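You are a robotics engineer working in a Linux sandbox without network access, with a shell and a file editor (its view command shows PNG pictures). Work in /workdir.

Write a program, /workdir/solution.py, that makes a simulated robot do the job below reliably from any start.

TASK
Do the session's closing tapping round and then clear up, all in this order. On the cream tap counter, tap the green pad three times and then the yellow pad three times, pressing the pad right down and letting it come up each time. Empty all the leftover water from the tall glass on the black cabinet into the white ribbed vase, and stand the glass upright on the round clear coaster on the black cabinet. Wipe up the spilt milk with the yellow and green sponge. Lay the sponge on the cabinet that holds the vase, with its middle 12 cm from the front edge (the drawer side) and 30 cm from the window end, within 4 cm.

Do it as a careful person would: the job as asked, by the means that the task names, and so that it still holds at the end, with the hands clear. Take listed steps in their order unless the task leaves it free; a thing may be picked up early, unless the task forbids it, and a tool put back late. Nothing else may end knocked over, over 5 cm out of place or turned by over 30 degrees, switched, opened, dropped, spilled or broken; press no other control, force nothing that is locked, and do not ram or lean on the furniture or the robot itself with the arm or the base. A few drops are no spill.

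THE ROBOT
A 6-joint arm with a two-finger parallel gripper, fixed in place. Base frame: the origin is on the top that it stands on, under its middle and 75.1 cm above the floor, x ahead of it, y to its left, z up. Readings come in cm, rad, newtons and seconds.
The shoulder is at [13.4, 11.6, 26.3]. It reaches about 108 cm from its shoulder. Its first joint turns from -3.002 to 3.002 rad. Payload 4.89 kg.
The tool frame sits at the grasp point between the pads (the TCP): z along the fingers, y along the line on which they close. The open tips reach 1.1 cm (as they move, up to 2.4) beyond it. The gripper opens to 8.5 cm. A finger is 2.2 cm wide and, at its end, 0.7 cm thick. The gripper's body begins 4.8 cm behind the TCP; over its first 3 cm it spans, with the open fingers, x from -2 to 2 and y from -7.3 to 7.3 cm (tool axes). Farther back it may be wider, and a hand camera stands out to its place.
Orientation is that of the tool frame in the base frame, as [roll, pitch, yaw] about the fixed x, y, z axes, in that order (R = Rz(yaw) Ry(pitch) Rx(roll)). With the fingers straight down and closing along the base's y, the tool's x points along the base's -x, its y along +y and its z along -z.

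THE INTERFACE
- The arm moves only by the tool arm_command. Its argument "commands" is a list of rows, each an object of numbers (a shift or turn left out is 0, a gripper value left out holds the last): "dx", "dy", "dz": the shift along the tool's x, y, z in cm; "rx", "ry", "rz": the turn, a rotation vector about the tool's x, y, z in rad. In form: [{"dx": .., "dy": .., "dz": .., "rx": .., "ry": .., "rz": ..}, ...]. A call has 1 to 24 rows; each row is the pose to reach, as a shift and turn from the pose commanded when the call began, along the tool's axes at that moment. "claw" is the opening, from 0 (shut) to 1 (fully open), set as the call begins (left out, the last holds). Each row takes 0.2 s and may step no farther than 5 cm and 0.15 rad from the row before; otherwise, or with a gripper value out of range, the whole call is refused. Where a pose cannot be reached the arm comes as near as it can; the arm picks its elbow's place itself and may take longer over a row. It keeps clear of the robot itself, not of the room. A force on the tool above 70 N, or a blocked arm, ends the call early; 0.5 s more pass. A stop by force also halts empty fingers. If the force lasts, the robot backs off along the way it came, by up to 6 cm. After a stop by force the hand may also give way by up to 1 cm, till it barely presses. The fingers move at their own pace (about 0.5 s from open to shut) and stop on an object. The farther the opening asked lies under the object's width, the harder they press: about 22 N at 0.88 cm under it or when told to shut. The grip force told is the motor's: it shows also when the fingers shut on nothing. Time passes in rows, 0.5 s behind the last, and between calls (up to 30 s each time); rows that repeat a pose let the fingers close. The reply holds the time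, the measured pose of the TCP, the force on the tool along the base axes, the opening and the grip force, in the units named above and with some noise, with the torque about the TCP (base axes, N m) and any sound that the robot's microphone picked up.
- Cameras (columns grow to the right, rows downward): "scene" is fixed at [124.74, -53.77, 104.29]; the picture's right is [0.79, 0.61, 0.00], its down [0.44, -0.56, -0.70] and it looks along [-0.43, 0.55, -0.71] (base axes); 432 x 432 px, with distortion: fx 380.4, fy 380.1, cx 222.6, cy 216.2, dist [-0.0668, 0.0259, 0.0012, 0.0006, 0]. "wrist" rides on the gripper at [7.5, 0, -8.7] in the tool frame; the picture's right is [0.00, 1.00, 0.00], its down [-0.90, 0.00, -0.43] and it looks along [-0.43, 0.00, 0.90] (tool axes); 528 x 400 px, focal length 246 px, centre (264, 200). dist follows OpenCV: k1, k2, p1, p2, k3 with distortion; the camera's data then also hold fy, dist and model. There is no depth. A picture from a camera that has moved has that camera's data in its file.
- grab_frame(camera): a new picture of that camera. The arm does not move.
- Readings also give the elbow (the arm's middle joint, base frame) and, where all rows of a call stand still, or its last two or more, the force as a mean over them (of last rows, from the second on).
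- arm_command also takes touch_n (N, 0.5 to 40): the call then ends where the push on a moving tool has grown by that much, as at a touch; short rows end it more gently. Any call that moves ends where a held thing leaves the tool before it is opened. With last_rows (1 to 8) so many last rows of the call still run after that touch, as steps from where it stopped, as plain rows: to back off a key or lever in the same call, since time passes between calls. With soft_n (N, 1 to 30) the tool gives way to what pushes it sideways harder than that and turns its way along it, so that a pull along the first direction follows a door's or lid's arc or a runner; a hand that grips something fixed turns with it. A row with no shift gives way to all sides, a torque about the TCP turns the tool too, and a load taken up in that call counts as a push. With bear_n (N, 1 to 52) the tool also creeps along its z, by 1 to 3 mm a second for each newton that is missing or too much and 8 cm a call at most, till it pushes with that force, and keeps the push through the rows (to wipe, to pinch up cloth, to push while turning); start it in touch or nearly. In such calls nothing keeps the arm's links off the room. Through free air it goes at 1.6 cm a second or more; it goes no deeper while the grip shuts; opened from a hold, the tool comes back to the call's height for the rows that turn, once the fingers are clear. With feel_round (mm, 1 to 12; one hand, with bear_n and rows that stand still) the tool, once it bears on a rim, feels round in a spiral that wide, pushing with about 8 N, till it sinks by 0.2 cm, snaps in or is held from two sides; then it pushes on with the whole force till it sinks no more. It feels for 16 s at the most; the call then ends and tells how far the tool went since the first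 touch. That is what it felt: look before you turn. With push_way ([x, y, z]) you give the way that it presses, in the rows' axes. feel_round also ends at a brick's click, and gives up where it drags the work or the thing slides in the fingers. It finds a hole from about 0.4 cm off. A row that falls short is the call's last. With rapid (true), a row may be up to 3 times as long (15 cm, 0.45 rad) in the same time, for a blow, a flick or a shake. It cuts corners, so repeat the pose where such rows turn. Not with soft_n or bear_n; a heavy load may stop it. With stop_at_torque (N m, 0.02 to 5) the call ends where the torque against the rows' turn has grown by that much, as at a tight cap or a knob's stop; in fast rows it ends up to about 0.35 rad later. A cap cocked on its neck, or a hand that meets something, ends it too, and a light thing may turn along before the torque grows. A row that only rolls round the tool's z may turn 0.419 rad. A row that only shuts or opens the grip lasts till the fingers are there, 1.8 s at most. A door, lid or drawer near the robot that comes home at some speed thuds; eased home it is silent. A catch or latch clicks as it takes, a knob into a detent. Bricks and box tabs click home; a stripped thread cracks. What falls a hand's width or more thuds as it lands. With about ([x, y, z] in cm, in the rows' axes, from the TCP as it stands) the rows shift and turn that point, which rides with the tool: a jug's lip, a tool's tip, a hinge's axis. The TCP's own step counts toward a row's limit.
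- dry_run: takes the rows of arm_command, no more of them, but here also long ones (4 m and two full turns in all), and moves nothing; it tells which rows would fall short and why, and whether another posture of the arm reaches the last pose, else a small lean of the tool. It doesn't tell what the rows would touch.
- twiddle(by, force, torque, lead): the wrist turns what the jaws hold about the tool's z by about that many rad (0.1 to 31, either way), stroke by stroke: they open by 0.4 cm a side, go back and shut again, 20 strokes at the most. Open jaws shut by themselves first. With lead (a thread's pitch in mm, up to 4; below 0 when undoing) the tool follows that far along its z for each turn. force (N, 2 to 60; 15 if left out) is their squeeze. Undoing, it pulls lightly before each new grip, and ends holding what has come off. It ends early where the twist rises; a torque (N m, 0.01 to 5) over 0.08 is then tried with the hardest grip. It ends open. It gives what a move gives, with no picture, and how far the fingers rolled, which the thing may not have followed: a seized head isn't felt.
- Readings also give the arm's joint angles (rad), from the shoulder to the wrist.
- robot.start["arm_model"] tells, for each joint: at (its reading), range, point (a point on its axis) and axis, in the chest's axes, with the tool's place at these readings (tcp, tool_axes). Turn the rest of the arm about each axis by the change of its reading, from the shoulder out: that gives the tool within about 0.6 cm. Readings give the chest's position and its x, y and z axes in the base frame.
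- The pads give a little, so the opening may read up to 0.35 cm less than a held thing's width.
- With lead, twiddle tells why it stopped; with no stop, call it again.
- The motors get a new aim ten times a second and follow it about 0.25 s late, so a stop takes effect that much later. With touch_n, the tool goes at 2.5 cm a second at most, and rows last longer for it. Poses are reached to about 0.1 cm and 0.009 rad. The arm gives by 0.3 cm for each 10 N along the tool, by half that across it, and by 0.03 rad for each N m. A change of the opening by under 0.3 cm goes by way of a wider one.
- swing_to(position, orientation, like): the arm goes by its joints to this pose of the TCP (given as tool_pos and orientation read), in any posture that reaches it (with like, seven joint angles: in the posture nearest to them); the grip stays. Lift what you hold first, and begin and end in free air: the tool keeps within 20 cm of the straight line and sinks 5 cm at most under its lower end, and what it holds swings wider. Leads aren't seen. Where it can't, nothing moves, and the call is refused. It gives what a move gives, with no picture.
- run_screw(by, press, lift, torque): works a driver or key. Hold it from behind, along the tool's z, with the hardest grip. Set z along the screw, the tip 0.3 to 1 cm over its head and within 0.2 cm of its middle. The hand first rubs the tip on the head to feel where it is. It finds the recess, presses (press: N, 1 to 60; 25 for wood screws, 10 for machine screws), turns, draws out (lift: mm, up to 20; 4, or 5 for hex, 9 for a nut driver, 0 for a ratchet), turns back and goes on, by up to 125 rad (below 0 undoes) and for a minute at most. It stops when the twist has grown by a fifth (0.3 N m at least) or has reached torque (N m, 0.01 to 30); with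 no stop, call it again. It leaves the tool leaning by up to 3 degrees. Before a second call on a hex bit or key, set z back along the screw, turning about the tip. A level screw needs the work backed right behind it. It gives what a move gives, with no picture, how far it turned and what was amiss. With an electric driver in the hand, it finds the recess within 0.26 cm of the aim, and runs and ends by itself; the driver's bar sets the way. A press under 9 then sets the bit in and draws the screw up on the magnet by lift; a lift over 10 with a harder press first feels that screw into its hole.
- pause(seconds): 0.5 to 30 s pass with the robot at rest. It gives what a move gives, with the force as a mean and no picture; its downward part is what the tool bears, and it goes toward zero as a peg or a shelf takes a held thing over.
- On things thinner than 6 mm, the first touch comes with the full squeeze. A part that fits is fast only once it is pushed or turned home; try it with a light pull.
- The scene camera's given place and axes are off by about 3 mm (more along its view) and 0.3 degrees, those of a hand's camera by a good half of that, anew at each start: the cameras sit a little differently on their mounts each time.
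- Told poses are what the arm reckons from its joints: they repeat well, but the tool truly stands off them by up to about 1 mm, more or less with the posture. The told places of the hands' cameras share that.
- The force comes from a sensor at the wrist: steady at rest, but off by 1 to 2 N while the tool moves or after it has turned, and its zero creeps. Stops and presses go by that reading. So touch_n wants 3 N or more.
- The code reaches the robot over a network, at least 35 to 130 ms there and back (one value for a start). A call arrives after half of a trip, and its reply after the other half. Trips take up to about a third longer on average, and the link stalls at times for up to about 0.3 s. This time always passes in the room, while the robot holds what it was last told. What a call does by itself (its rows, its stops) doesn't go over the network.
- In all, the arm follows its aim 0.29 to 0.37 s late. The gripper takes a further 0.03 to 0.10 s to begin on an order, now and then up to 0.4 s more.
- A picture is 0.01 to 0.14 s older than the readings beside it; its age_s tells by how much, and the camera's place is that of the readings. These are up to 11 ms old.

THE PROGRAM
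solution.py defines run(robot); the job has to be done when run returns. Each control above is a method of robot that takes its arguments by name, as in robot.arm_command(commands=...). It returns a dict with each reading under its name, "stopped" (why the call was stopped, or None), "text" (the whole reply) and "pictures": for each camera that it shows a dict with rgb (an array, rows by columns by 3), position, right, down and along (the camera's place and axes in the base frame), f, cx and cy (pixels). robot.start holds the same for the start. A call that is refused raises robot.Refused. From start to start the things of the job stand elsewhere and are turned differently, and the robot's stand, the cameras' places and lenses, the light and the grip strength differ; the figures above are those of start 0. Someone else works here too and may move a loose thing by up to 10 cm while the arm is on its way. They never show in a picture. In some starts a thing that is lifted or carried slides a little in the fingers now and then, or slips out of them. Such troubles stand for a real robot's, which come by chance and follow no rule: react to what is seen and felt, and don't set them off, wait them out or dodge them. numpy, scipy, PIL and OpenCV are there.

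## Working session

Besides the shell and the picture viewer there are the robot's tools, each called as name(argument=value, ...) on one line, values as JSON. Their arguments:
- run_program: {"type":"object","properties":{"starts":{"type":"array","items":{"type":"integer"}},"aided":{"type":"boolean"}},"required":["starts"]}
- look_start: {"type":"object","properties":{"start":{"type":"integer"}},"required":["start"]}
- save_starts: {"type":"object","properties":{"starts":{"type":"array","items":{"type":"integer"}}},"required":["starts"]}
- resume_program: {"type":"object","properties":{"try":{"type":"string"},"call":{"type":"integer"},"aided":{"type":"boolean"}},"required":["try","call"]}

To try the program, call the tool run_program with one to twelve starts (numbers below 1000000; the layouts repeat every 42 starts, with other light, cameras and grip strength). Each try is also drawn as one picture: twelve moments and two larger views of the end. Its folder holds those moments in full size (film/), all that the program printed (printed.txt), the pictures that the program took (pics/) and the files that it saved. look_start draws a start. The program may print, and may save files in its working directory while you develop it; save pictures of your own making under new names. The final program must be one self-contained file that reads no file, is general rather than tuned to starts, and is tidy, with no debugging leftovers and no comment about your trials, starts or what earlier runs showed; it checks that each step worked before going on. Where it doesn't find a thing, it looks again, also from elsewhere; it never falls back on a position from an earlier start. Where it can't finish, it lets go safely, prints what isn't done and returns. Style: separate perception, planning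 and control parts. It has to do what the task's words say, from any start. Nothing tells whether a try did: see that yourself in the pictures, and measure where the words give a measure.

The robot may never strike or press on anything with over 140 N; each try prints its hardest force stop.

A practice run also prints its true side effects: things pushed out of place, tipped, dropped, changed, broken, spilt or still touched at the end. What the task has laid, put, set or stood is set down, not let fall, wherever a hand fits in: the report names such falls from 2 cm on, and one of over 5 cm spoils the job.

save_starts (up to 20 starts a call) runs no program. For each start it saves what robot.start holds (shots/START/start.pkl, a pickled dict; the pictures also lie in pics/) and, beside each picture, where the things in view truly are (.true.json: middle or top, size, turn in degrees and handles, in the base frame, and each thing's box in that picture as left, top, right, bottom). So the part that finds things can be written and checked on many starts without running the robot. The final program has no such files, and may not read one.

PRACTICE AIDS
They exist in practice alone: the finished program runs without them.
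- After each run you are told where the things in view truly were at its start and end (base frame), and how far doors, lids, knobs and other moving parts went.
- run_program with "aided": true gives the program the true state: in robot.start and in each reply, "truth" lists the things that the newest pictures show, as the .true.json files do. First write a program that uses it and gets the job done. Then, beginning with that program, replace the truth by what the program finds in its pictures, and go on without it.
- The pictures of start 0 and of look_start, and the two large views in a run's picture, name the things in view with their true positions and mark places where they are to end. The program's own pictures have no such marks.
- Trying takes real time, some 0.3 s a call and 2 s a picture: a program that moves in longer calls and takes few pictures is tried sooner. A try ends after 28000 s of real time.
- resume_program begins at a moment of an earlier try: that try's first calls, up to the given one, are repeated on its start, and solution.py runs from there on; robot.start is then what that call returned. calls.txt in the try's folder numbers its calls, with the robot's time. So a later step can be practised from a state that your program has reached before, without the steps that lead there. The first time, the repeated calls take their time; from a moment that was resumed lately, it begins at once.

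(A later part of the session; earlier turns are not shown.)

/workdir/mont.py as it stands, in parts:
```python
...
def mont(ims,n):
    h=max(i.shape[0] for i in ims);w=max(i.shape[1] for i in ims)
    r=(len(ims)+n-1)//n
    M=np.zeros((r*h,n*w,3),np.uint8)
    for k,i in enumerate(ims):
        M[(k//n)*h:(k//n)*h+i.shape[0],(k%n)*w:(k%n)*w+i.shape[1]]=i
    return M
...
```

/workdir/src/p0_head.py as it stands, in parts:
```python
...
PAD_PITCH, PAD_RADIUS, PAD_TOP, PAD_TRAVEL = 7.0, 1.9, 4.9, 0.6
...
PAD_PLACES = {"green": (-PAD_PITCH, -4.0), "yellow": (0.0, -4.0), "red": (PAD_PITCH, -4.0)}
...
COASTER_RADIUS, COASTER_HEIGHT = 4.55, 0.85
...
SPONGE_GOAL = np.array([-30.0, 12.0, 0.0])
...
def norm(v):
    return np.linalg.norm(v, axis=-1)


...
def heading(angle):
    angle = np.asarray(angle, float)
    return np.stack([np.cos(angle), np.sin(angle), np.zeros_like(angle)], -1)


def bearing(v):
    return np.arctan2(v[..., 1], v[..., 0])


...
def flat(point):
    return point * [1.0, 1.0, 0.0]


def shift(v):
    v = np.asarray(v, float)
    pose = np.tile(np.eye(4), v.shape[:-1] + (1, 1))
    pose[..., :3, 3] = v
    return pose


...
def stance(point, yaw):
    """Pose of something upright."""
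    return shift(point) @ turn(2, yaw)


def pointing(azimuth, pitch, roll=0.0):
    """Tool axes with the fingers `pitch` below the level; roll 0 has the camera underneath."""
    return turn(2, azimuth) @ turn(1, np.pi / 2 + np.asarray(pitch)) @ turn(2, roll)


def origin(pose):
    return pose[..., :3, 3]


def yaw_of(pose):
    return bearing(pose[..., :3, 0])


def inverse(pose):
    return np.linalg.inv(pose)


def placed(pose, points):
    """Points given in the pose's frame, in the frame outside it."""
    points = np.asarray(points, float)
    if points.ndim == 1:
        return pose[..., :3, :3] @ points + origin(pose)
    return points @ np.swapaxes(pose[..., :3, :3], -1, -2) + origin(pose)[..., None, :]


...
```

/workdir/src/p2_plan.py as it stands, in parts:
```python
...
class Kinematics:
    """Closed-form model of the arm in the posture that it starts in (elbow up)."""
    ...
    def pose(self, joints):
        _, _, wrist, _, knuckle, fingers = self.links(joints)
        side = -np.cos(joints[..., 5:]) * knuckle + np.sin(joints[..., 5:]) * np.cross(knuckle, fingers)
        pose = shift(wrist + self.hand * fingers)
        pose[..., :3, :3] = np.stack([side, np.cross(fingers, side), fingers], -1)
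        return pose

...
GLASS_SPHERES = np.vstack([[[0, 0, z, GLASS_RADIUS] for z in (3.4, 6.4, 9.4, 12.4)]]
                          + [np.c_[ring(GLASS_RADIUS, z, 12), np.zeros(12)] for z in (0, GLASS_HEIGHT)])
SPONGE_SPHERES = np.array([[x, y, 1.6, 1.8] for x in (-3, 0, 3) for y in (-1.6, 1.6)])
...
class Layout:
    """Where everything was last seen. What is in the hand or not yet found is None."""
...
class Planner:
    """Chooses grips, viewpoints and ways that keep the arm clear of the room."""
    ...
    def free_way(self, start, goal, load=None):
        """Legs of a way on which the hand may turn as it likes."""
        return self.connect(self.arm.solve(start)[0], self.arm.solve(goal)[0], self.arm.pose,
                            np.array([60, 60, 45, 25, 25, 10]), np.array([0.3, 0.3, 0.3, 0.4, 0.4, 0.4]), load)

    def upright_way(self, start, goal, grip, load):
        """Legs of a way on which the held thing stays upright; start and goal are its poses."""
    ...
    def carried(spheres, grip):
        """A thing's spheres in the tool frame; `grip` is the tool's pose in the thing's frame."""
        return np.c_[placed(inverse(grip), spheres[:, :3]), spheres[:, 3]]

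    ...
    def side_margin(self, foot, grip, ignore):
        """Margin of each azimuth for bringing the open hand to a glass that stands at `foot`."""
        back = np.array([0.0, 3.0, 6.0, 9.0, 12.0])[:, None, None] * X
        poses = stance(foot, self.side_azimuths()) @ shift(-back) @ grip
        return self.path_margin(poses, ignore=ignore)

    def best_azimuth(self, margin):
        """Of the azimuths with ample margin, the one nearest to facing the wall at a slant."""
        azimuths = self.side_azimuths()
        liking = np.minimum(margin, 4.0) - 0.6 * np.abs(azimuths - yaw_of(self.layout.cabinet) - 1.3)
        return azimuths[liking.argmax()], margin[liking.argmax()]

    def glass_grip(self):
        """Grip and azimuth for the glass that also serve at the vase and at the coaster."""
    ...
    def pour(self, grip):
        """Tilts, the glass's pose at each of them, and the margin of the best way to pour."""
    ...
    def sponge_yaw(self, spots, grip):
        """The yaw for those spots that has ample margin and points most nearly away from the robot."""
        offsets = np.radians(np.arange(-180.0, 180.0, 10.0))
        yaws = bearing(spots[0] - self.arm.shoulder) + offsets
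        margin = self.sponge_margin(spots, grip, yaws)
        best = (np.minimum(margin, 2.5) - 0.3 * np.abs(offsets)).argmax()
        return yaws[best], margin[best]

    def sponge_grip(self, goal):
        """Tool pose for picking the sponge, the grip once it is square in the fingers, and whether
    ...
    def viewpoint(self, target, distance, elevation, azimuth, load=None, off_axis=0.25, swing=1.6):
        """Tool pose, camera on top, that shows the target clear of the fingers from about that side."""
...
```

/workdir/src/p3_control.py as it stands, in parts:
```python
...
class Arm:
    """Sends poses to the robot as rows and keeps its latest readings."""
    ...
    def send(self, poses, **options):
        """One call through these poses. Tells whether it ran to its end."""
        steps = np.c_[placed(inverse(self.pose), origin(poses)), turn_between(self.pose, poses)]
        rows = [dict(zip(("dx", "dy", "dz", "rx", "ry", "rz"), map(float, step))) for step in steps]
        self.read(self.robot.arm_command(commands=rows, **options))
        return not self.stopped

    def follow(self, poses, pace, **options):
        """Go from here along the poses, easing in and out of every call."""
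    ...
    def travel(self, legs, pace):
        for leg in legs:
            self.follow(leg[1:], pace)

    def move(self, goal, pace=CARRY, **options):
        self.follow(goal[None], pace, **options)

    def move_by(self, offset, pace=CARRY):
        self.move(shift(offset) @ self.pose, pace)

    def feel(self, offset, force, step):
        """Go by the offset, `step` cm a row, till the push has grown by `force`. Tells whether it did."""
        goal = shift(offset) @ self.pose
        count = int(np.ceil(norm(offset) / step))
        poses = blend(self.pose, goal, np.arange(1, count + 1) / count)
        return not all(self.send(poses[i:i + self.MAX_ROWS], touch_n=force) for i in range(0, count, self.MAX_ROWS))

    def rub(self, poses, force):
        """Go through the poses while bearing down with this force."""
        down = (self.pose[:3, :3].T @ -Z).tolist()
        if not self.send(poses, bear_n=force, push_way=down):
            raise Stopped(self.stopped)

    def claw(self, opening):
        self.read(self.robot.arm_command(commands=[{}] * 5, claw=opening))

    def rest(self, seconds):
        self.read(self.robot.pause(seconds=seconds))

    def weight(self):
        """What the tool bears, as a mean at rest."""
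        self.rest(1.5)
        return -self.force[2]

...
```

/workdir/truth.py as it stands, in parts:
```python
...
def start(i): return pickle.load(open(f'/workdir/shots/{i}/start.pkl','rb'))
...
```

View /workdir/tmp/a.png

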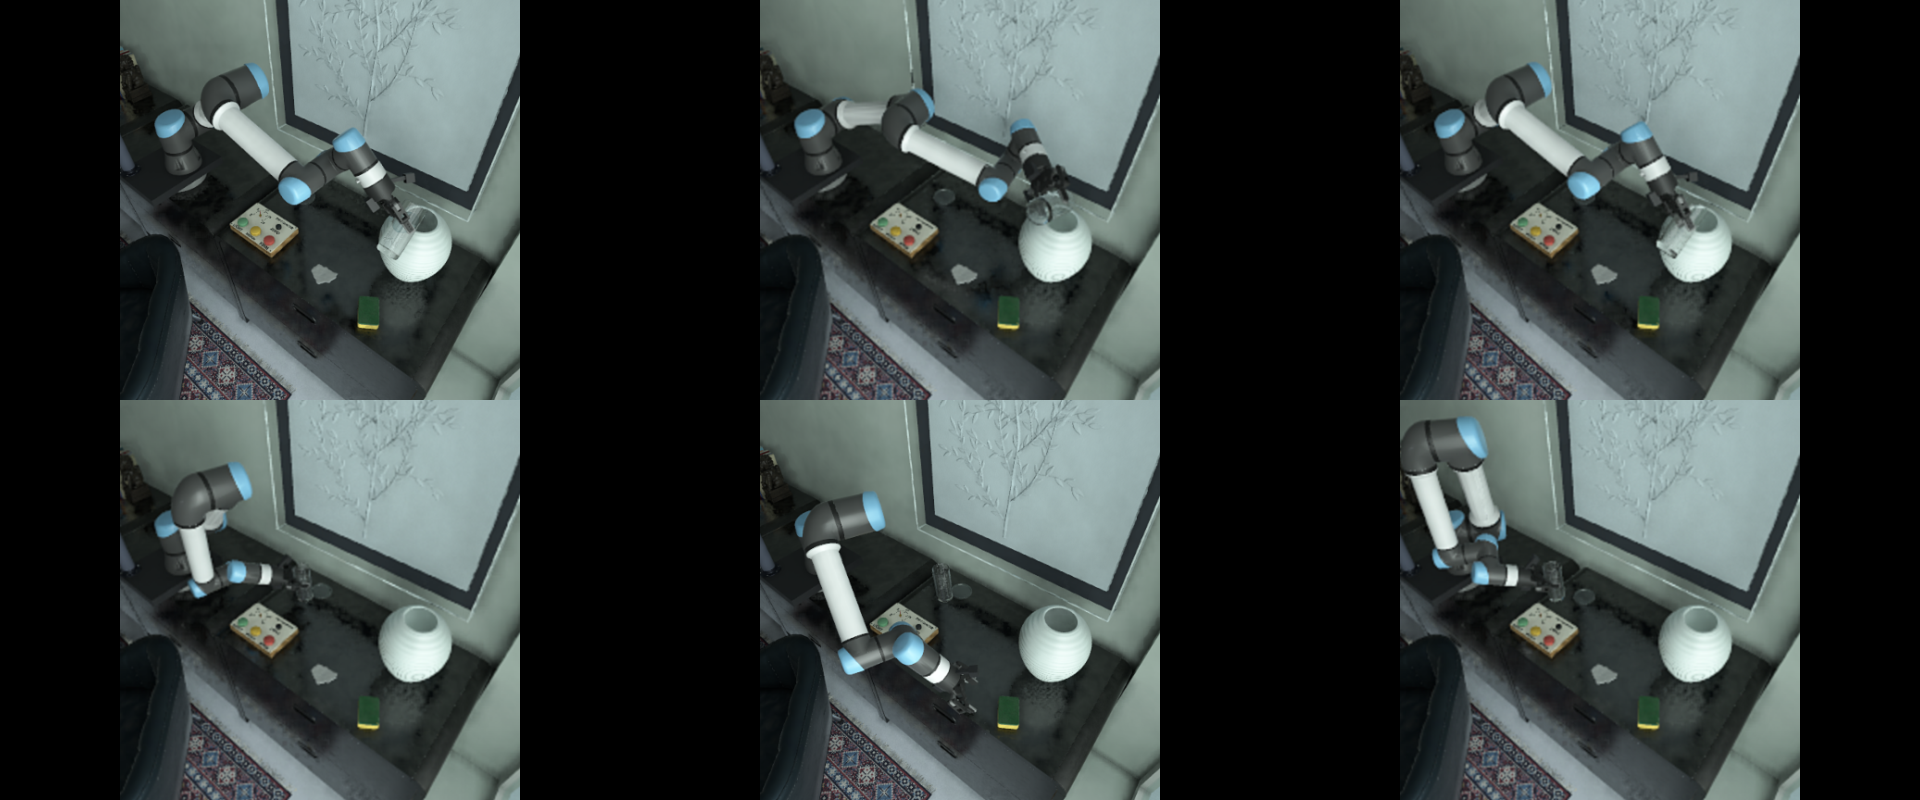

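```bash
cd /workdir; cat > exp/aided.py <<'E'
import pickle
class Picture:
    def __init__(s,d): s.d=d
LOG=[]
def run(robot):
    A=Arm(robot);K=Kinematics(robot.start);L=Layout();P=Planner(K,L);T={};S={'held':None,'rel':None,'tag':''}
    def upd(rep):
        for t in rep.get('truth',[]):
            n=t['name']
            if n in T and 'centre' in t:
                if n==S['held']:
                    rel=placed(inverse(A.pose),t['centre'])
                    if S['rel'] is not None and norm(rel-S['rel'])>0.55: print('  SLID',n,'after',S['tag'],'t',rep.get('clock'),S['rel'].round(1),'->',rel.round(1),'tcp',origin(A.pose).round(1),'gap',A.gap,t.get('tilt'))
                    S['rel']=rel
                elif norm(np.array(t['centre'])-T[n]['centre'])>0.9: print('  MOVED',n,'after',S['tag'],'t',rep.get('clock'),T[n]['centre'],'->',t['centre'],'tcp',origin(A.pose).round(1))
            T[n]=t
    rd=A.read
    def read(rep):
        rd(rep);upd(rep);A.rep=rep
        if rep['stopped'] and 'as much as was asked' not in rep['stopped']: print('  STOP',S['tag'],rep['clock'],rep['stopped'])
        if 'thud' in rep['text']: print('  THUD',S['tag'],rep['clock'])
    A.read=read;read(robot.start)
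    def snap(tag,cam='wrist'):
        rep=robot.grab_frame(camera=cam);upd(rep);S['tag']=tag;LOG.append(dict(tag=tag,name=cam,cam=rep['pictures'][cam],truth=dict(T),pose=A.pose.copy(),gap=A.gap))
    def show(tag): print(tag,'t',A.rep['clock'],origin(A.pose).round(2),'F',A.force,'gap',A.gap,A.rep['grip_force'],A.rep.get('heard',''))
    g=lambda n:flat(np.array(T[n]['centre']))
    def sync(*names):
        if 'counter' in names:
            yaw=bearing(g('yellow tapping pad')-g('green tapping pad'));L.counter=stance(g('yellow tapping pad'),yaw)@shift([0,4,0])
        for n,k in (('vase','ribbed vase'),('glass','tall glass'),('coaster','glass coaster')):
            if n in names and k in T: setattr(L,n,g(k))
        if 'sponge' in names and 'sponge' in T:
            k=np.array(T['sponge']['corners'])[:,:2];L.sponge=stance(g('sponge'),bearing(max([k[1]-k[0],k[2]-k[1]],key=np.linalg.norm)))
    def go(pose,load=None): A.travel(P.free_way(A.pose,pose,load),A.FAST)
    c=T.get('right cabinet top',{'top':[82.9,13,0],'yaw':0});L.cabinet=stance(c['top'],np.radians(c['yaw']))@shift([46,-26,0]);yaw=yaw_of(L.cabinet)
    sync('counter','vase','glass','coaster','sponge')
    for n in ('scene','wrist'): LOG.append(dict(tag='start',name=n,cam=robot.start['pictures'][n],truth=dict(T),pose=A.pose.copy(),gap=A.gap))
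    try:
        for k,(u,v,d,el,az) in enumerate(((-72,30,48,1.25,1.3),(-52,27,46,1.25,1.4),(-26,16,50,1.25,1.0))):
            go(P.viewpoint(placed(L.cabinet,[u,v,0]),d,el,yaw+az));snap(f'survey{k}');sync('counter','vase','glass','coaster','sponge')
            if k!=1: snap(f'survey{k}','scene')
        A.claw(0)
        for name in ('green','yellow'):
            for k in range(3):
                for j in range(3):
                    pad=placed(L.counter,np.r_[PAD_PLACES[name],PAD_TOP]);hover=shift(pad+7*Z)@pointing(yaw-np.pi/2,np.pi/2)
                    if k==0 and j==0: go(shift(2*Z)@hover)
                    A.move(hover)
                    if k==0: snap('tap')
                    old=L.counter;sync('counter')
                    if norm(origin(old)-origin(L.counter))<0.5: break
                A.move(shift(-4.1*Z)@hover);A.rub(A.pose[None].repeat(10,0),9)
                if k==0: show(name)
                A.move(hover)
        snap('tap');print(T['counter pointer']['now']);A.claw(1)
        for attempt in range(3):
            sync('glass','vase','coaster');grip,az=P.glass_grip()
            for k in range(4):
                go(stance(L.glass,az)@shift([-12,0,8])@grip);snap('glass_high');old=L.glass;sync('glass')
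                if norm(old-L.glass)<1:
                    A.move(stance(L.glass,az)@shift([-8,0,2])@grip);snap('glass_near');sync('glass')
                    if norm(old-L.glass)<1: break
                    A.move(stance(old,az)@shift([-12,0,8])@grip)
                grip,az=P.glass_grip()
            A.move(stance(L.glass,az)@shift([-6,0,0])@grip);hit=A.feel(6*heading(az),4,0.5);w0=A.weight();snap('glass_at');A.claw(0);S.update(held='tall glass',rel=None);snap('shut');show(f'shut {hit}')
            foot=L.glass;L.glass=None;load=P.carried(GLASS_SPHERES,grip)
            A.move_by(1.2*Z,A.CAREFUL);w=A.weight()-w0;print('weight',round(w,1));snap('held')
            if w>4: break
            S['held']=None;A.claw(1);A.move_by(-10*heading(az))
        sync('vase');tl,ps,m=P.pour(grip)
        for k in range(3):
            A.travel(P.upright_way(A.pose@inverse(grip),ps[0],grip,load),A.CARRY);snap('ready');snap('ready','scene');w1=A.weight()
            old=L.vase;sync('vase')
            if norm(old-L.vase)<0.5: break
            tl,ps,m=P.pour(grip)
        A.follow(ps[1:51]@grip,(1.5,0.06));snap('tilt')
        A.send(ps[55::5]@grip);A.rest(3);snap('poured');A.follow(ps[::-1][1:]@grip,(2,0.08));print('poured',round(w1-A.weight(),1));snap('back')
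        sync('coaster');az,m=P.best_azimuth(P.side_margin(L.coaster+COASTER_HEIGHT*Z,grip,('glass',)))
        for k in range(3):
            A.travel(P.upright_way(A.pose@inverse(grip),stance(L.coaster+8*Z,az)@shift([-17,0,0]),grip,load),A.CARRY);snap('coaster_far');snap('coaster_far','scene')
            old=L.coaster;sync('coaster')
            if norm(old-L.coaster)<1:
                A.move(stance(L.coaster+3*Z,az)@shift([-10,0,0])@grip);snap('coaster_near');sync('coaster')
                if norm(old-L.coaster)<1: break
            az,m=P.best_azimuth(P.side_margin(L.coaster+COASTER_HEIGHT*Z,grip,('glass',)))
        t=T['tall glass'];off=np.array(t['centre'])-placed(A.pose@inverse(grip),[0,0,7.9]);print('in hand off',off.round(2),t['tilt'])
        G=shift(-off)@stance(L.coaster,az)
        A.move(G@shift([-10,0,1.7])@grip);A.move(G@shift([0,0,1.7])@grip,A.CAREFUL)
        hit=A.feel(-2*Z,3,0.1);show(f'down {hit}');S['held']=None;A.claw(1);A.move_by(-8*heading(az),A.CAREFUL);snap('placed');A.move_by(-4*heading(az)+8*Z);snap('placed');sync('glass');print('glass off coaster',(g('tall glass')-g('glass coaster')).round(1),T['tall glass']['tilt'])
        goal=placed(L.cabinet,SPONGE_GOAL);milk=placed(L.cabinet,[-46,12,0])
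        go(P.viewpoint(milk,30,1.35,yaw+1.4));snap('milk');sync('sponge','vase','counter')
        go(P.viewpoint(origin(L.sponge),24,1.2,yaw+0.9));snap('sponge');snap('sponge','scene');sync('sponge')
        for attempt in range(3):
            for k in range(3):
                pick,grip,square=P.sponge_grip(goal);pick=shift(-0.3*Z)@pick;grip=shift(-0.3*Z)@grip;go(shift(6*Z)@pick);snap('sponge_near');old=L.sponge;sync('sponge')
                if norm(origin(old)-origin(L.sponge))<0.5: break
            hit=A.feel(-6*Z,4,0.5);A.claw(0.42);S.update(held='sponge',rel=None);show(f'sponge {hit} square {square} pitch {np.degrees(np.arcsin(-grip[2,2])):.0f} camera {np.sign(grip[2,0])}');A.move_by(5*Z);snap('sponge_held');show('lifted')
            if T['sponge']['centre'][2]>3: break
            S['held']=None;A.claw(1);sync('sponge')
        L.sponge=None;load=P.carried(SPONGE_SPHERES,grip);wy,m=P.sponge_yaw([milk+d for d in (0*X,7*X,-7*X,4*Y,-4*Y)],grip)
        F=stance(milk,wy);go(F@shift([-7,-2.5,4])@grip,load);A.move_by(-3*Z);hit=A.feel(-2.5*Z,3,0.15);show(f'touch {hit}');z=A.pose[2,3]-grip[2,3]
        for k,y in enumerate((-2.5,2.5,0,-2.5,2.5)):
            xs=np.linspace(-7,7,12)*(-1)**k
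            A.rub(F@shift([[x,y,z] for x in xs])@grip,5);z=A.pose[2,3]-grip[2,3]
            if k in (0,4): snap('wiping')
        show('wiped')
        A.move_by(5*Z);py,m=P.sponge_yaw([goal],grip);go(stance(goal+4*Z,py)@grip,load);snap('wiped','scene');snap('sponge_held')
        A.move_by(-3*Z);hit=A.feel(-2.5*Z,3,0.15);show(f'lay {hit}');S['held']=None;A.claw(1);A.move_by(7*Z);snap('laid');sync('sponge')
        go(P.viewpoint(milk,30,1.35,yaw+1.4));snap('end');print('sponge at',placed(inverse(L.cabinet),g('sponge')).round(1))
    except (Stopped,Unfinished) as e:
        print('FAILED',repr(e));snap('failed');snap('failed','scene')
    finally:
        pickle.dump(LOG,open('log.pkl','wb'))
E
cat src/p0_head.py src/p2_plan.py src/p3_control.py exp/aided.py > solution.py
```

```text
(no output)
```

run_program(starts=[1,2,3,4,5,6], aided=true)

```text
start 1: the program crashed; ended at 195 s after 105 calls; force stops 0; side effects: sponge is still touched; picture: runs/012_start1/film.png
truly, at the start (base frame, cm): green tapping pad middle [47.5, -9.0, 4.3], slid to -0.0 (shut 0.0, open 0.6); yellow tapping pad middle [54.5, -9.0, 4.3], slid to -0.0 (shut 0.0, open 0.6); tall glass middle [82.6, 4.9, 7.9], turned -176.0 degrees; ribbed vase middle [106.0, 12.9, 13.6], turned 0.0 degrees; glass coaster middle [70.5, 29.5, 0.5], turned -100.0 degrees; sponge middle [109.4, -8.5, 1.6]; right cabinet top top [77.9, 8.0, 0.0], turned 0.0 degrees
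truly, at the end (base frame, cm): green tapping pad middle [47.5, -9.0, 4.3], slid to -0.0 (shut 0.0, open 0.6); yellow tapping pad middle [54.5, -9.0, 4.3], slid to -0.0 (shut 0.0, open 0.6); tall glass middle [70.5, 29.5, 8.4], turned 149.0 degrees; ribbed vase middle [106.0, 12.9, 13.6], turned 0.0 degrees; sponge middle [83.4, -9.2, 1.6]; right cabinet top top [77.9, 8.0, 0.0], turned 0.0 degrees; red tapping pad middle [61.5, -9.0, 4.3], slid to -0.0 (shut 0.0, open 0.6); zero button middle [59.8, -2.2, 4.2], slid to -0.0 (shut 0.0, open 0.6); right cabinet upper drawer middle [77.9, 2.0, -22.7], slid to 0.0 (shut 0.0, open 40.0); tap counter middle [54.5, -5.0, 1.8], turned 0.0 degrees
truly, parts that move: green tapping pad slides from 0 (shut) to 6 (open) mm: -0 at the start, -0 to 6 on the way, -0 at the end; yellow tapping pad slides from 0 (shut) to 6 (open) mm: -0 at the start, -0 to 6 on the way, -0 at the end; zero button slides from 0 (shut) to 6 (open) mm: -0 at the start, -0 to -0 on the way, -0 at the end; red tapping pad slides from 0 (shut) to 6 (open) mm: -0 at the start, -0 to -0 on the way, -0 at the end; counter pointer turns from 0 (shut) to 243 (open) degrees: 0 at the start, 0 to 72.9 on the way, 72.9 at the end; right cabinet upper drawer slides from 0 (shut) to 400 (open) mm: 0 at the start, 0 to 0 on the way, 0 at the end
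green t 34.7 [47.54 -9.    6.68] F [-3.2 -0.2  7.4] gap 0.0 15.2 click
yellow t 59.2 [54.52 -8.98  6.66] F [-4.7 -0.8 10.5] gap 0.0 15.7 click
72.9
shut False t 93.2 [82.59  4.7   9.54] F [ 1.1 -1.6  1. ] gap 6.78 24.7 
weight 6.2
poured 3.2
in hand off [-0.02 -0.04 -0.6 ] 0
down True t 140.8 [70.48 29.41 10.79] F [ 1.   0.1 -2. ] gap 6.69 21.9 
glass off coaster [0. 0. 0.] 0
sponge False square False pitch 48 camera -1.0 t 168.2 [109.42  -8.49   3.02] F [-1.8 -0.1  4.4] gap 3.9 10.3 
lifted t 169.7 [109.39  -8.51   7.64] F [ 0.1  0.7 -0.7] gap 3.84 7.7 
touch True t 182.4 [ 84.   -10.27   3.31] F [-0.6  0.6  2.6] gap 3.87 8.8 
Traceback (most recent call last):
  File "solution.py", line 693, in run
    A.rub(F@shift([[x,y,z] for x in xs])@grip,5);z=A.pose[2,3]-grip[2,3]
    ~~~~~^^^^^^^^^^^^^^^^^^^^^^^^^^^^^^^^^^^^^^^
  File "solution.py", line 574, in rub
    if not self.send(poses, bear_n=force, push_way=down):
           ~~~~~~~~~^^^^^^^^^^^^^^^^^^^^^^^^^^^^^^^^^^^^
  File "solution.py", line 535, in send
    self.read(self.robot.arm_command(commands=rows, **options))
              ~~~~~~~~~~~~~~~~~~~~~~^^^^^^^^^^^^^^^^^^^^^^^^^^
Refused: row 1 steps farther than a row can; nothing moved

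start 2: the program crashed; ended at 192 s after 102 calls; force stops 0; side effects: sponge is still touched; picture: runs/012_start2/film.png
truly, at the start (base frame, cm): green tapping pad middle [45.8, -4.0, 4.3], slid to -0.0 (shut 0.0, open 0.6); yellow tapping pad middle [52.8, -4.0, 4.3], slid to -0.0 (shut 0.0, open 0.6); tall glass middle [83.9, 20.6, 7.9], turned -56.0 degrees; ribbed vase middle [104.2, 17.9, 13.6], turned 0.0 degrees; glass coaster middle [51.1, 29.5, 0.5], turned 25.0 degrees; sponge middle [101.0, 0.9, 1.6]; right cabinet top top [82.9, 13.0, 0.0], turned 0.0 degrees
truly, at the end (base frame, cm): green tapping pad middle [45.8, -4.0, 4.3], slid to -0.0 (shut 0.0, open 0.6); yellow tapping pad middle [52.8, -4.0, 4.3], slid to -0.0 (shut 0.0, open 0.6); tall glass middle [51.1, 29.6, 8.4], turned -71.0 degrees; ribbed vase middle [104.2, 17.9, 13.6], turned 0.0 degrees; sponge middle [76.5, 1.2, 1.6]; right cabinet top top [82.9, 13.0, 0.0], turned 0.0 degrees; red tapping pad middle [59.8, -4.0, 4.3], slid to -0.0 (shut 0.0, open 0.6); zero button middle [58.1, 2.8, 4.2], slid to -0.0 (shut 0.0, open 0.6); tap counter middle [52.8, 0.0, 1.8], turned 0.0 degrees; right cabinet upper drawer middle [82.9, 7.0, -22.7], slid to 0.0 (shut 0.0, open 40.0)
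truly, parts that move: green tapping pad slides from 0 (shut) to 6 (open) mm: -0 at the start, -0 to 6 on the way, -0 at the end; yellow tapping pad slides from 0 (shut) to 6 (open) mm: -0 at the start, -0 to 6 on the way, -0 at the end; red tapping pad slides from 0 (shut) to 6 (open) mm: -0 at the start, -0 to -0 on the way, -0 at the end; zero button slides from 0 (shut) to 6 (open) mm: -0 at the start, -0 to -0 on the way, -0 at the end; counter pointer turns from 0 (shut) to 243 (open) degrees: 0 at the start, 0 to 72.9 on the way, 72.9 at the end; right cabinet upper drawer slides from 0 (shut) to 400 (open) mm: 0 at the start, 0 to 0 on the way, 0 at the end
green t 26.1 [45.84 -3.97  6.67] F [ 4.2 -1.1  6.6] gap 0.0 14.7 click
yellow t 50.5 [52.8  -3.98  6.67] F [ 3.7 -0.7  8.8] gap 0.0 15.3 click
72.9
shut False t 85.9 [83.94 20.35  9.55] F [-2.2 -1.6  0.4] gap 6.8 25.3 
weight 6.5
poured 3.1
in hand off [ 0.05  0.1  -0.02] 0
down True t 134.3 [50.98 29.26 10.03] F [ 0.3  0.5 -2.5] gap 6.8 24.5 
glass off coaster [0.  0.1 0. ] 0
sponge False square True pitch 58 camera 1.0 t 157.8 [99.89  0.58  3.07] F [-1.9 -0.2  6.5] gap 3.77 9.3 
lifted t 159.4 [99.86  0.62  7.69] F [ 0.  -0.4 -0.5] gap 3.77 7.1 
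touch True t 178.6 [75.03  2.44  3.45] F [0.2 0.2 2.3] gap 3.81 7.9 
Traceback (most recent call last):
  File "solution.py", line 693, in run
    A.rub(F@shift([[x,y,z] for x in xs])@grip,5);z=A.pose[2,3]-grip[2,3]
    ~~~~~^^^^^^^^^^^^^^^^^^^^^^^^^^^^^^^^^^^^^^^
  File "solution.py", line 574, in rub
    if not self.send(poses, bear_n=force, push_way=down):
           ~~~~~~~~~^^^^^^^^^^^^^^^^^^^^^^^^^^^^^^^^^^^^
  File "solution.py", line 535, in send
    self.read(self.robot.arm_command(commands=rows, **options))
              ~~~~~~~~~~~~~~~~~~~~~~^^^^^^^^^^^^^^^^^^^^^^^^^^
Refused: row 1 steps farther than a row can; nothing moved

start 3: the program ran to its end; ended at 204 s after 116 calls; force stops 0; side effects: none; picture: runs/012_start3/film.png
truly, at the start (base frame, cm): green tapping pad middle [48.1, -9.0, 4.3], slid to -0.0 (shut 0.0, open 0.6); yellow tapping pad middle [55.1, -9.0, 4.3], slid to -0.0 (shut 0.0, open 0.6); tall glass middle [87.6, 21.3, 7.9], turned -25.0 degrees; ribbed vase middle [106.6, 12.9, 13.6], turned 0.0 degrees; glass coaster middle [73.6, 26.5, 0.5], turned 47.0 degrees; sponge middle [106.6, -8.1, 1.6]; right cabinet top top [77.9, 8.0, 0.0], turned 0.0 degrees
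truly, at the end (base frame, cm): green tapping pad middle [48.1, -9.0, 4.3], slid to -0.0 (shut 0.0, open 0.6); yellow tapping pad middle [55.1, -9.0, 4.3], slid to -0.0 (shut 0.0, open 0.6); tall glass middle [73.6, 26.5, 8.4], turned 25.0 degrees; ribbed vase middle [106.6, 12.9, 13.6], turned 0.0 degrees; sponge middle [94.1, -6.2, 1.6]; right cabinet top top [77.9, 8.0, 0.0], turned 0.0 degrees; red tapping pad middle [62.1, -9.0, 4.3], slid to -0.0 (shut 0.0, open 0.6); zero button middle [60.4, -2.2, 4.2], slid to -0.0 (shut 0.0, open 0.6); tap counter middle [55.1, -5.0, 1.8], turned 0.0 degrees; right cabinet upper drawer middle [77.9, 2.0, -22.7], slid to 0.0 (shut 0.0, open 40.0)
truly, parts that move: green tapping pad slides from 0 (shut) to 6 (open) mm: -0 at the start, -0 to 6 on the way, -0 at the end; yellow tapping pad slides from 0 (shut) to 6 (open) mm: -0 at the start, -0 to 6 on the way, -0 at the end; zero button slides from 0 (shut) to 6 (open) mm: -0 at the start, -0 to -0 on the way, -0 at the end; counter pointer turns from 0 (shut) to 243 (open) degrees: 0 at the start, 0 to 72.9 on the way, 72.9 at the end; red tapping pad slides from 0 (shut) to 6 (open) mm: -0 at the start, -0 to -0 on the way, -0 at the end; right cabinet upper drawer slides from 0 (shut) to 400 (open) mm: 0 at the start, 0 to 0 on the way, 0 at the end
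green t 34.2 [48.14 -8.95  6.66] F [-0.1  1.4  7.3] gap 0.0 28.2 click
yellow t 57.4 [55.09 -8.96  6.65] F [-0.7  2.   9.4] gap 0.0 28.1 click
72.9
shut False t 91.3 [87.52 21.04  9.56] F [-3.6 -1.1  2.9] gap 6.79 37.5 
weight 6.0
poured 2.9
in hand off [-0.08  0.12 -0.09] 0
down True t 141.2 [73.71 26.2  10.09] F [-0.2  0.5 -3.1] gap 6.79 37.2 
glass off coaster [0. 0. 0.] 0
sponge False square True pitch 58 camera -1.0 t 163.9 [106.76  -8.03   3.08] F [-1.2  0.6  4.7] gap 3.74 8.8 
lifted t 165.4 [106.64  -8.13   7.75] F [-0.3  0.1 -0.1] gap 3.71 7.2 
touch True t 172.4 [70.82 -7.89  3.36] F [-0.6 -0.1  3.7] gap 3.74 9.1 
wiped t 188.0 [84.88 -3.99  2.79] F [-4.5 -0.3  5.8] gap 3.78 9.9 
  SLID sponge after wiping t 189.6 [0.5 0.  1.1] -> [0.7 0.  1.9] tcp [84.9 -4.   7.5] gap 3.71 None
lay True t 196.5 [93.95 -6.07  3.31] F [-0.4  0.4  2.7] gap 3.74 9.1 
sponge at [-29.8  11.8   0. ]

start 4: the program crashed; ended at 174 s after 98 calls; force stops 0; side effects: sponge is still touched; picture: runs/012_start4/film.png
truly, at the start (base frame, cm): green tapping pad middle [43.6, -4.0, 4.3], slid to -0.0 (shut 0.0, open 0.6); yellow tapping pad middle [50.6, -4.0, 4.3], slid to -0.0 (shut 0.0, open 0.6); tall glass middle [69.5, 8.8, 7.9], turned -110.0 degrees; ribbed vase middle [102.1, 17.9, 13.6], turned 0.0 degrees; glass coaster middle [50.1, 21.0, 0.5], turned 83.0 degrees; sponge middle [103.1, -1.4, 1.6]; right cabinet top top [82.9, 13.0, 0.0], turned 0.0 degrees
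truly, at the end (base frame, cm): green tapping pad middle [43.6, -4.0, 4.3], slid to -0.0 (shut 0.0, open 0.6); yellow tapping pad middle [50.6, -4.0, 4.3], slid to -0.0 (shut 0.0, open 0.6); tall glass middle [49.8, 21.2, 8.4], turned -87.0 degrees; ribbed vase middle [102.1, 17.9, 13.6], turned 0.0 degrees; sponge middle [90.2, -2.4, 1.6]; right cabinet upper drawer middle [82.9, 7.0, -22.7], slid to 0.0 (shut 0.0, open 40.0); tap counter middle [50.6, 0.0, 1.8], turned 0.0 degrees
truly, parts that move: green tapping pad slides from 0 (shut) to 6 (open) mm: -0 at the start, -0 to 6 on the way, -0 at the end; yellow tapping pad slides from 0 (shut) to 6 (open) mm: -0 at the start, -0 to 5.8 on the way, -0 at the end; red tapping pad slides from 0 (shut) to 6 (open) mm: -0 at the start, -0 to -0 on the way, -0 at the end; zero button slides from 0 (shut) to 6 (open) mm: -0 at the start, -0 to -0 on the way, -0 at the end; counter pointer turns from 0 (shut) to 243 (open) degrees: 0 at the start, 0 to 72.9 on the way, 72.9 at the end; right cabinet upper drawer slides from 0 (shut) to 400 (open) mm: 0 at the start, 0 to 0 on the way, 0 at the end
green t 26.0 [43.67 -3.97  6.85] F [ 1.9 -4.9  3.1] gap 0.0 34.0 click
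yellow t 49.4 [50.63 -3.99  6.67] F [ 1.5 -4.4  4.9] gap 0.0 33.0 click
72.9
shut False t 84.7 [69.62  8.6   9.52] F [0.8 0.5 0. ] gap 6.71 42.7 
weight 5.9
  SLID tall glass after held t 93.1 [-1.4  0.   0.8] -> [-1.9  0.   1. ] tcp [79.   7.1 19.6] gap 6.68 1
poured 2.2
  SLID tall glass after back t 125.2 [-1.8  0.1  1. ] -> [-2.5  0.   1.1] tcp [76.4  8.2 23.1] gap 6.68 3
in hand off [ 0.23 -0.08 -1.23] 2
down True t 139.2 [50.04 21.   11.33] F [-0.3 -0.2 -2.8] gap 6.68 39.8 
glass off coaster [-0.3  0.2  0. ] 0
sponge False square True pitch 68 camera 1.0 t 161.7 [103.14  -1.45   3.1 ] F [-0.7 -0.2  5.2] gap 3.73 10.4 
lifted t 163.3 [103.09  -1.46   7.66] F [ 0.3  0.2 -0.4] gap 3.67 7.8 
touch True t 170.7 [76.4  -4.65  3.37] F [0.4 0.6 2. ] gap 3.73 8.7 
Traceback (most recent call last):
  File "solution.py", line 693, in run
    A.rub(F@shift([[x,y,z] for x in xs])@grip,5);z=A.pose[2,3]-grip[2,3]
    ~~~~~^^^^^^^^^^^^^^^^^^^^^^^^^^^^^^^^^^^^^^^
  File "solution.py", line 574, in rub
    if not self.send(poses, bear_n=force, push_way=down):
           ~~~~~~~~~^^^^^^^^^^^^^^^^^^^^^^^^^^^^^^^^^^^^
  File "solution.py", line 535, in send
    self.read(self.robot.arm_command(commands=rows, **options))
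              ~~~~~~~~~~~~~~~~~~~~~~^^^^^^^^^^^^^^^^^^^^^^^^^^
Refused: row 1 steps farther than a row can; nothing moved

start 5: the program crashed; ended at 188 s after 103 calls; force stops 0; side effects: sponge is still touched; picture: runs/012_start5/film.png
truly, at the start (base frame, cm): green tapping pad middle [44.4, -4.0, 4.3], slid to -0.0 (shut 0.0, open 0.6); yellow tapping pad middle [51.4, -4.0, 4.3], slid to -0.0 (shut 0.0, open 0.6); tall glass middle [84.1, 18.2, 7.9], turned 12.0 degrees; ribbed vase middle [102.8, 17.9, 13.6], turned 0.0 degrees; glass coaster middle [70.2, 12.6, 0.5], turned 156.0 degrees; sponge middle [107.7, -2.1, 1.6]; right cabinet top top [82.9, 13.0, 0.0], turned 0.0 degrees
truly, at the end (base frame, cm): green tapping pad middle [44.4, -4.0, 4.3], slid to -0.0 (shut 0.0, open 0.6); yellow tapping pad middle [51.4, -4.0, 4.3], slid to -0.0 (shut 0.0, open 0.6); tall glass middle [70.1, 12.6, 8.4], turned 61.0 degrees; ribbed vase middle [102.8, 17.9, 13.6], turned 0.0 degrees; sponge middle [90.3, -2.5, 1.7]; right cabinet upper drawer middle [82.9, 7.0, -22.7], slid to 0.0 (shut 0.0, open 40.0); red tapping pad middle [58.4, -4.0, 4.3], slid to -0.0 (shut 0.0, open 0.6); zero button middle [56.7, 2.8, 4.2], slid to -0.0 (shut 0.0, open 0.6); tap counter middle [51.4, 0.0, 1.8], turned 0.0 degrees
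truly, parts that move: green tapping pad slides from 0 (shut) to 6 (open) mm: -0 at the start, -0 to 6 on the way, -0 at the end; yellow tapping pad slides from 0 (shut) to 6 (open) mm: -0 at the start, -0 to 6 on the way, -0 at the end; red tapping pad slides from 0 (shut) to 6 (open) mm: -0 at the start, -0 to -0 on the way, -0 at the end; zero button slides from 0 (shut) to 6 (open) mm: -0 at the start, -0 to -0 on the way, -0 at the end; counter pointer turns from 0 (shut) to 243 (open) degrees: 0 at the start, 0 to 72.9 on the way, 72.9 at the end; right cabinet upper drawer slides from 0 (shut) to 400 (open) mm: 0 at the start, 0 to 0 on the way, 0 at the end
green t 24.9 [44.44 -3.99  6.66] F [-1.7 -0.7  9.5] gap 0.0 30.2 click
yellow t 48.4 [51.42 -4.01  6.67] F [-1.7 -0.7  8.1] gap 0.0 30.1 click
72.9
shut False t 83.1 [84.11 17.89  9.48] F [-1.2 -2.3 -0.5] gap 6.83 39.3 
weight 6.1
poured 3.7
in hand off [-0.15  0.14  0.04] 0
down True t 132.1 [70.38 12.31  9.98] F [-0.5  0.  -2.8] gap 6.83 39.1 
glass off coaster [-0.1  0.   0. ] 0
sponge False square True pitch 58 camera 1.0 t 163.3 [107.74  -2.16   3.05] F [-1.2  0.5  4.8] gap 3.8 9.7 
lifted t 164.9 [107.77  -2.16   7.75] F [ 0.1  0.3 -0.5] gap 3.73 7.1 
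touch True t 184.1 [76.37 -4.54  3.58] F [0.3 0.  2.4] gap 3.76 7.8 
Traceback (most recent call last):
  File "solution.py", line 693, in run
    A.rub(F@shift([[x,y,z] for x in xs])@grip,5);z=A.pose[2,3]-grip[2,3]
    ~~~~~^^^^^^^^^^^^^^^^^^^^^^^^^^^^^^^^^^^^^^^
  File "solution.py", line 574, in rub
    if not self.send(poses, bear_n=force, push_way=down):
           ~~~~~~~~~^^^^^^^^^^^^^^^^^^^^^^^^^^^^^^^^^^^^
  File "solution.py", line 535, in send
    self.read(self.robot.arm_command(commands=rows, **options))
              ~~~~~~~~~~~~~~~~~~~~~~^^^^^^^^^^^^^^^^^^^^^^^^^^
Refused: row 1 steps farther than a row can; nothing moved

start 6: the program crashed; ended at 193 s after 103 calls; force stops 0; side effects: sponge is still touched; picture: runs/012_start6/film.png
truly, at the start (base frame, cm): green tapping pad middle [36.4, -9.0, 3.9], slid to -0.0 (shut 0.0, open 0.6); yellow tapping pad middle [43.4, -9.0, 4.1], slid to -0.0 (shut 0.0, open 0.6); tall glass middle [58.5, 25.8, 7.9], turned 134.0 degrees; ribbed vase middle [95.1, 12.9, 13.6], turned 0.0 degrees; glass coaster middle [42.8, 14.3, 0.5], turned 40.0 degrees; sponge middle [93.5, -7.2, 1.6]; right cabinet top top [77.9, 8.0, 0.0], turned 0.0 degrees
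truly, at the end (base frame, cm): green tapping pad middle [36.4, -9.0, 3.9], slid to -0.0 (shut 0.0, open 0.6); yellow tapping pad middle [43.4, -9.0, 4.1], slid to -0.0 (shut 0.0, open 0.6); ribbed vase middle [95.1, 12.9, 13.6], turned 0.0 degrees; sponge middle [84.7, -9.1, 1.6]; right cabinet upper drawer middle [77.9, 2.0, -22.7], slid to 0.0 (shut 0.0, open 40.0); red tapping pad middle [50.4, -9.0, 4.2], slid to -0.0 (shut 0.0, open 0.6); zero button middle [48.7, -2.2, 4.2], slid to -0.0 (shut 0.0, open 0.6); tap counter middle [43.5, -5.0, 1.6], turned 0.0 degrees
truly, parts that move: green tapping pad slides from 0 (shut) to 6 (open) mm: -0 at the start, -0 to 6 on the way, -0 at the end; yellow tapping pad slides from 0 (shut) to 6 (open) mm: -0 at the start, -0 to 6 on the way, -0 at the end; zero button slides from 0 (shut) to 6 (open) mm: -0 at the start, -0 to -0 on the way, -0 at the end; red tapping pad slides from 0 (shut) to 6 (open) mm: -0 at the start, -0 to -0 on the way, -0 at the end; counter pointer turns from 0 (shut) to 243 (open) degrees: 0 at the start, 0 to 72.9 on the way, 72.9 at the end; right cabinet upper drawer slides from 0 (shut) to 400 (open) mm: 0 at the start, 0 to 0 on the way, 0 at the end
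green t 35.0 [36.47 -8.97  6.36] F [-1.9  0.5  7.9] gap 0.0 22.0 click
yellow t 59.7 [43.43 -9.07  6.46] F [-3.3  1.1  9.2] gap 0.0 21.9 click
72.9
shut False t 95.8 [58.43 25.58  9.54] F [-2.1 -2.7  0.9] gap 6.79 31.6 
weight 6.4
poured 3.4
in hand off [-0.04 -0.15 -0.13] 5
  SLID tall glass after coaster_near t 141.2 [-1.6 -0.   0.7] -> [-0.3 -0.   0.4] tcp [40.2  4.8 11.4] gap 6.67 10
down True t 148.3 [42.81 14.01  9.26] F [ 0.6 -1.3 -2.8] gap 6.65 27.5 
  MOVED tall glass after coaster_near t 150.3 [42.9, 14.2, 9.0] -> [42.4, 13.1, 8.8] tcp [42.8 14.   9.3]
glass off coaster [-0.4 -1.5  0. ] 7
sponge False square True pitch 68 camera -1.0 t 181.1 [93.55 -7.29  3.06] F [-0.4 -0.2  6.6] gap 3.84 10.3 
lifted t 182.6 [93.52 -7.22  7.72] F [0.  0.9 0.9] gap 3.79 7.5 
touch True t 189.5 [70.74 -7.88  3.41] F [-0.1 -0.3  1.8] gap 3.79 8.5 
Traceback (most recent call last):
  File "solution.py", line 693, in run
    A.rub(F@shift([[x,y,z] for x in xs])@grip,5);z=A.pose[2,3]-grip[2,3]
    ~~~~~^^^^^^^^^^^^^^^^^^^^^^^^^^^^^^^^^^^^^^^
  File "solution.py", line 574, in rub
    if not self.send(poses, bear_n=force, push_way=down):
           ~~~~~~~~~^^^^^^^^^^^^^^^^^^^^^^^^^^^^^^^^^^^^
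  File "solution.py", line 535, in send
    self.read(self.robot.arm_command(commands=rows, **options))
              ~~~~~~~~~~~~~~~~~~~~~~^^^^^^^^^^^^^^^^^^^^^^^^^^
Refused: row 1 steps farther than a row can; nothing moved
```

```bash
cd /workdir; cat > logs.py <<'E'
import pickle,glob,re,numpy as np,cv2,mont,sys
def runs(pattern='*'):
    return sorted(glob.glob(f'/workdir/runs/{pattern}/log.pkl'),key=lambda p:[int(x) for x in re.findall(r'\d+',p)])
def load(p): return pickle.load(open(p,'rb'))
def name(p): return p.split('/')[-2]
def pick(L,tag,cam='wrist'): return [l for l in L if l['tag']==tag and l.get('name','wrist')==cam]
if __name__=='__main__':
    pat,n,scale=sys.argv[1],int(sys.argv[2]),float(sys.argv[3]);ims=[]
    for p in runs(pat):
        L=load(p)
        for t in sys.argv[4:]:
            tag,_,cam=t.partition(':')
            for l in pick(L,tag,cam or 'wrist')[:1]:
                im=cv2.resize(l['cam']['rgb'][...,::-1],None,fx=scale,fy=scale,interpolation=cv2.INTER_AREA);cv2.putText(im,f"{name(p)} {tag}",(5,15),0,0.5,(0,255,255),1);ims.append(im)
    cv2.imwrite('tmp/a.png',mont.mont(ims,n))
E
python3 logs.py '012*' 5 0.75 start:scene start survey0 survey1 survey2
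```

```text
(no output)
```

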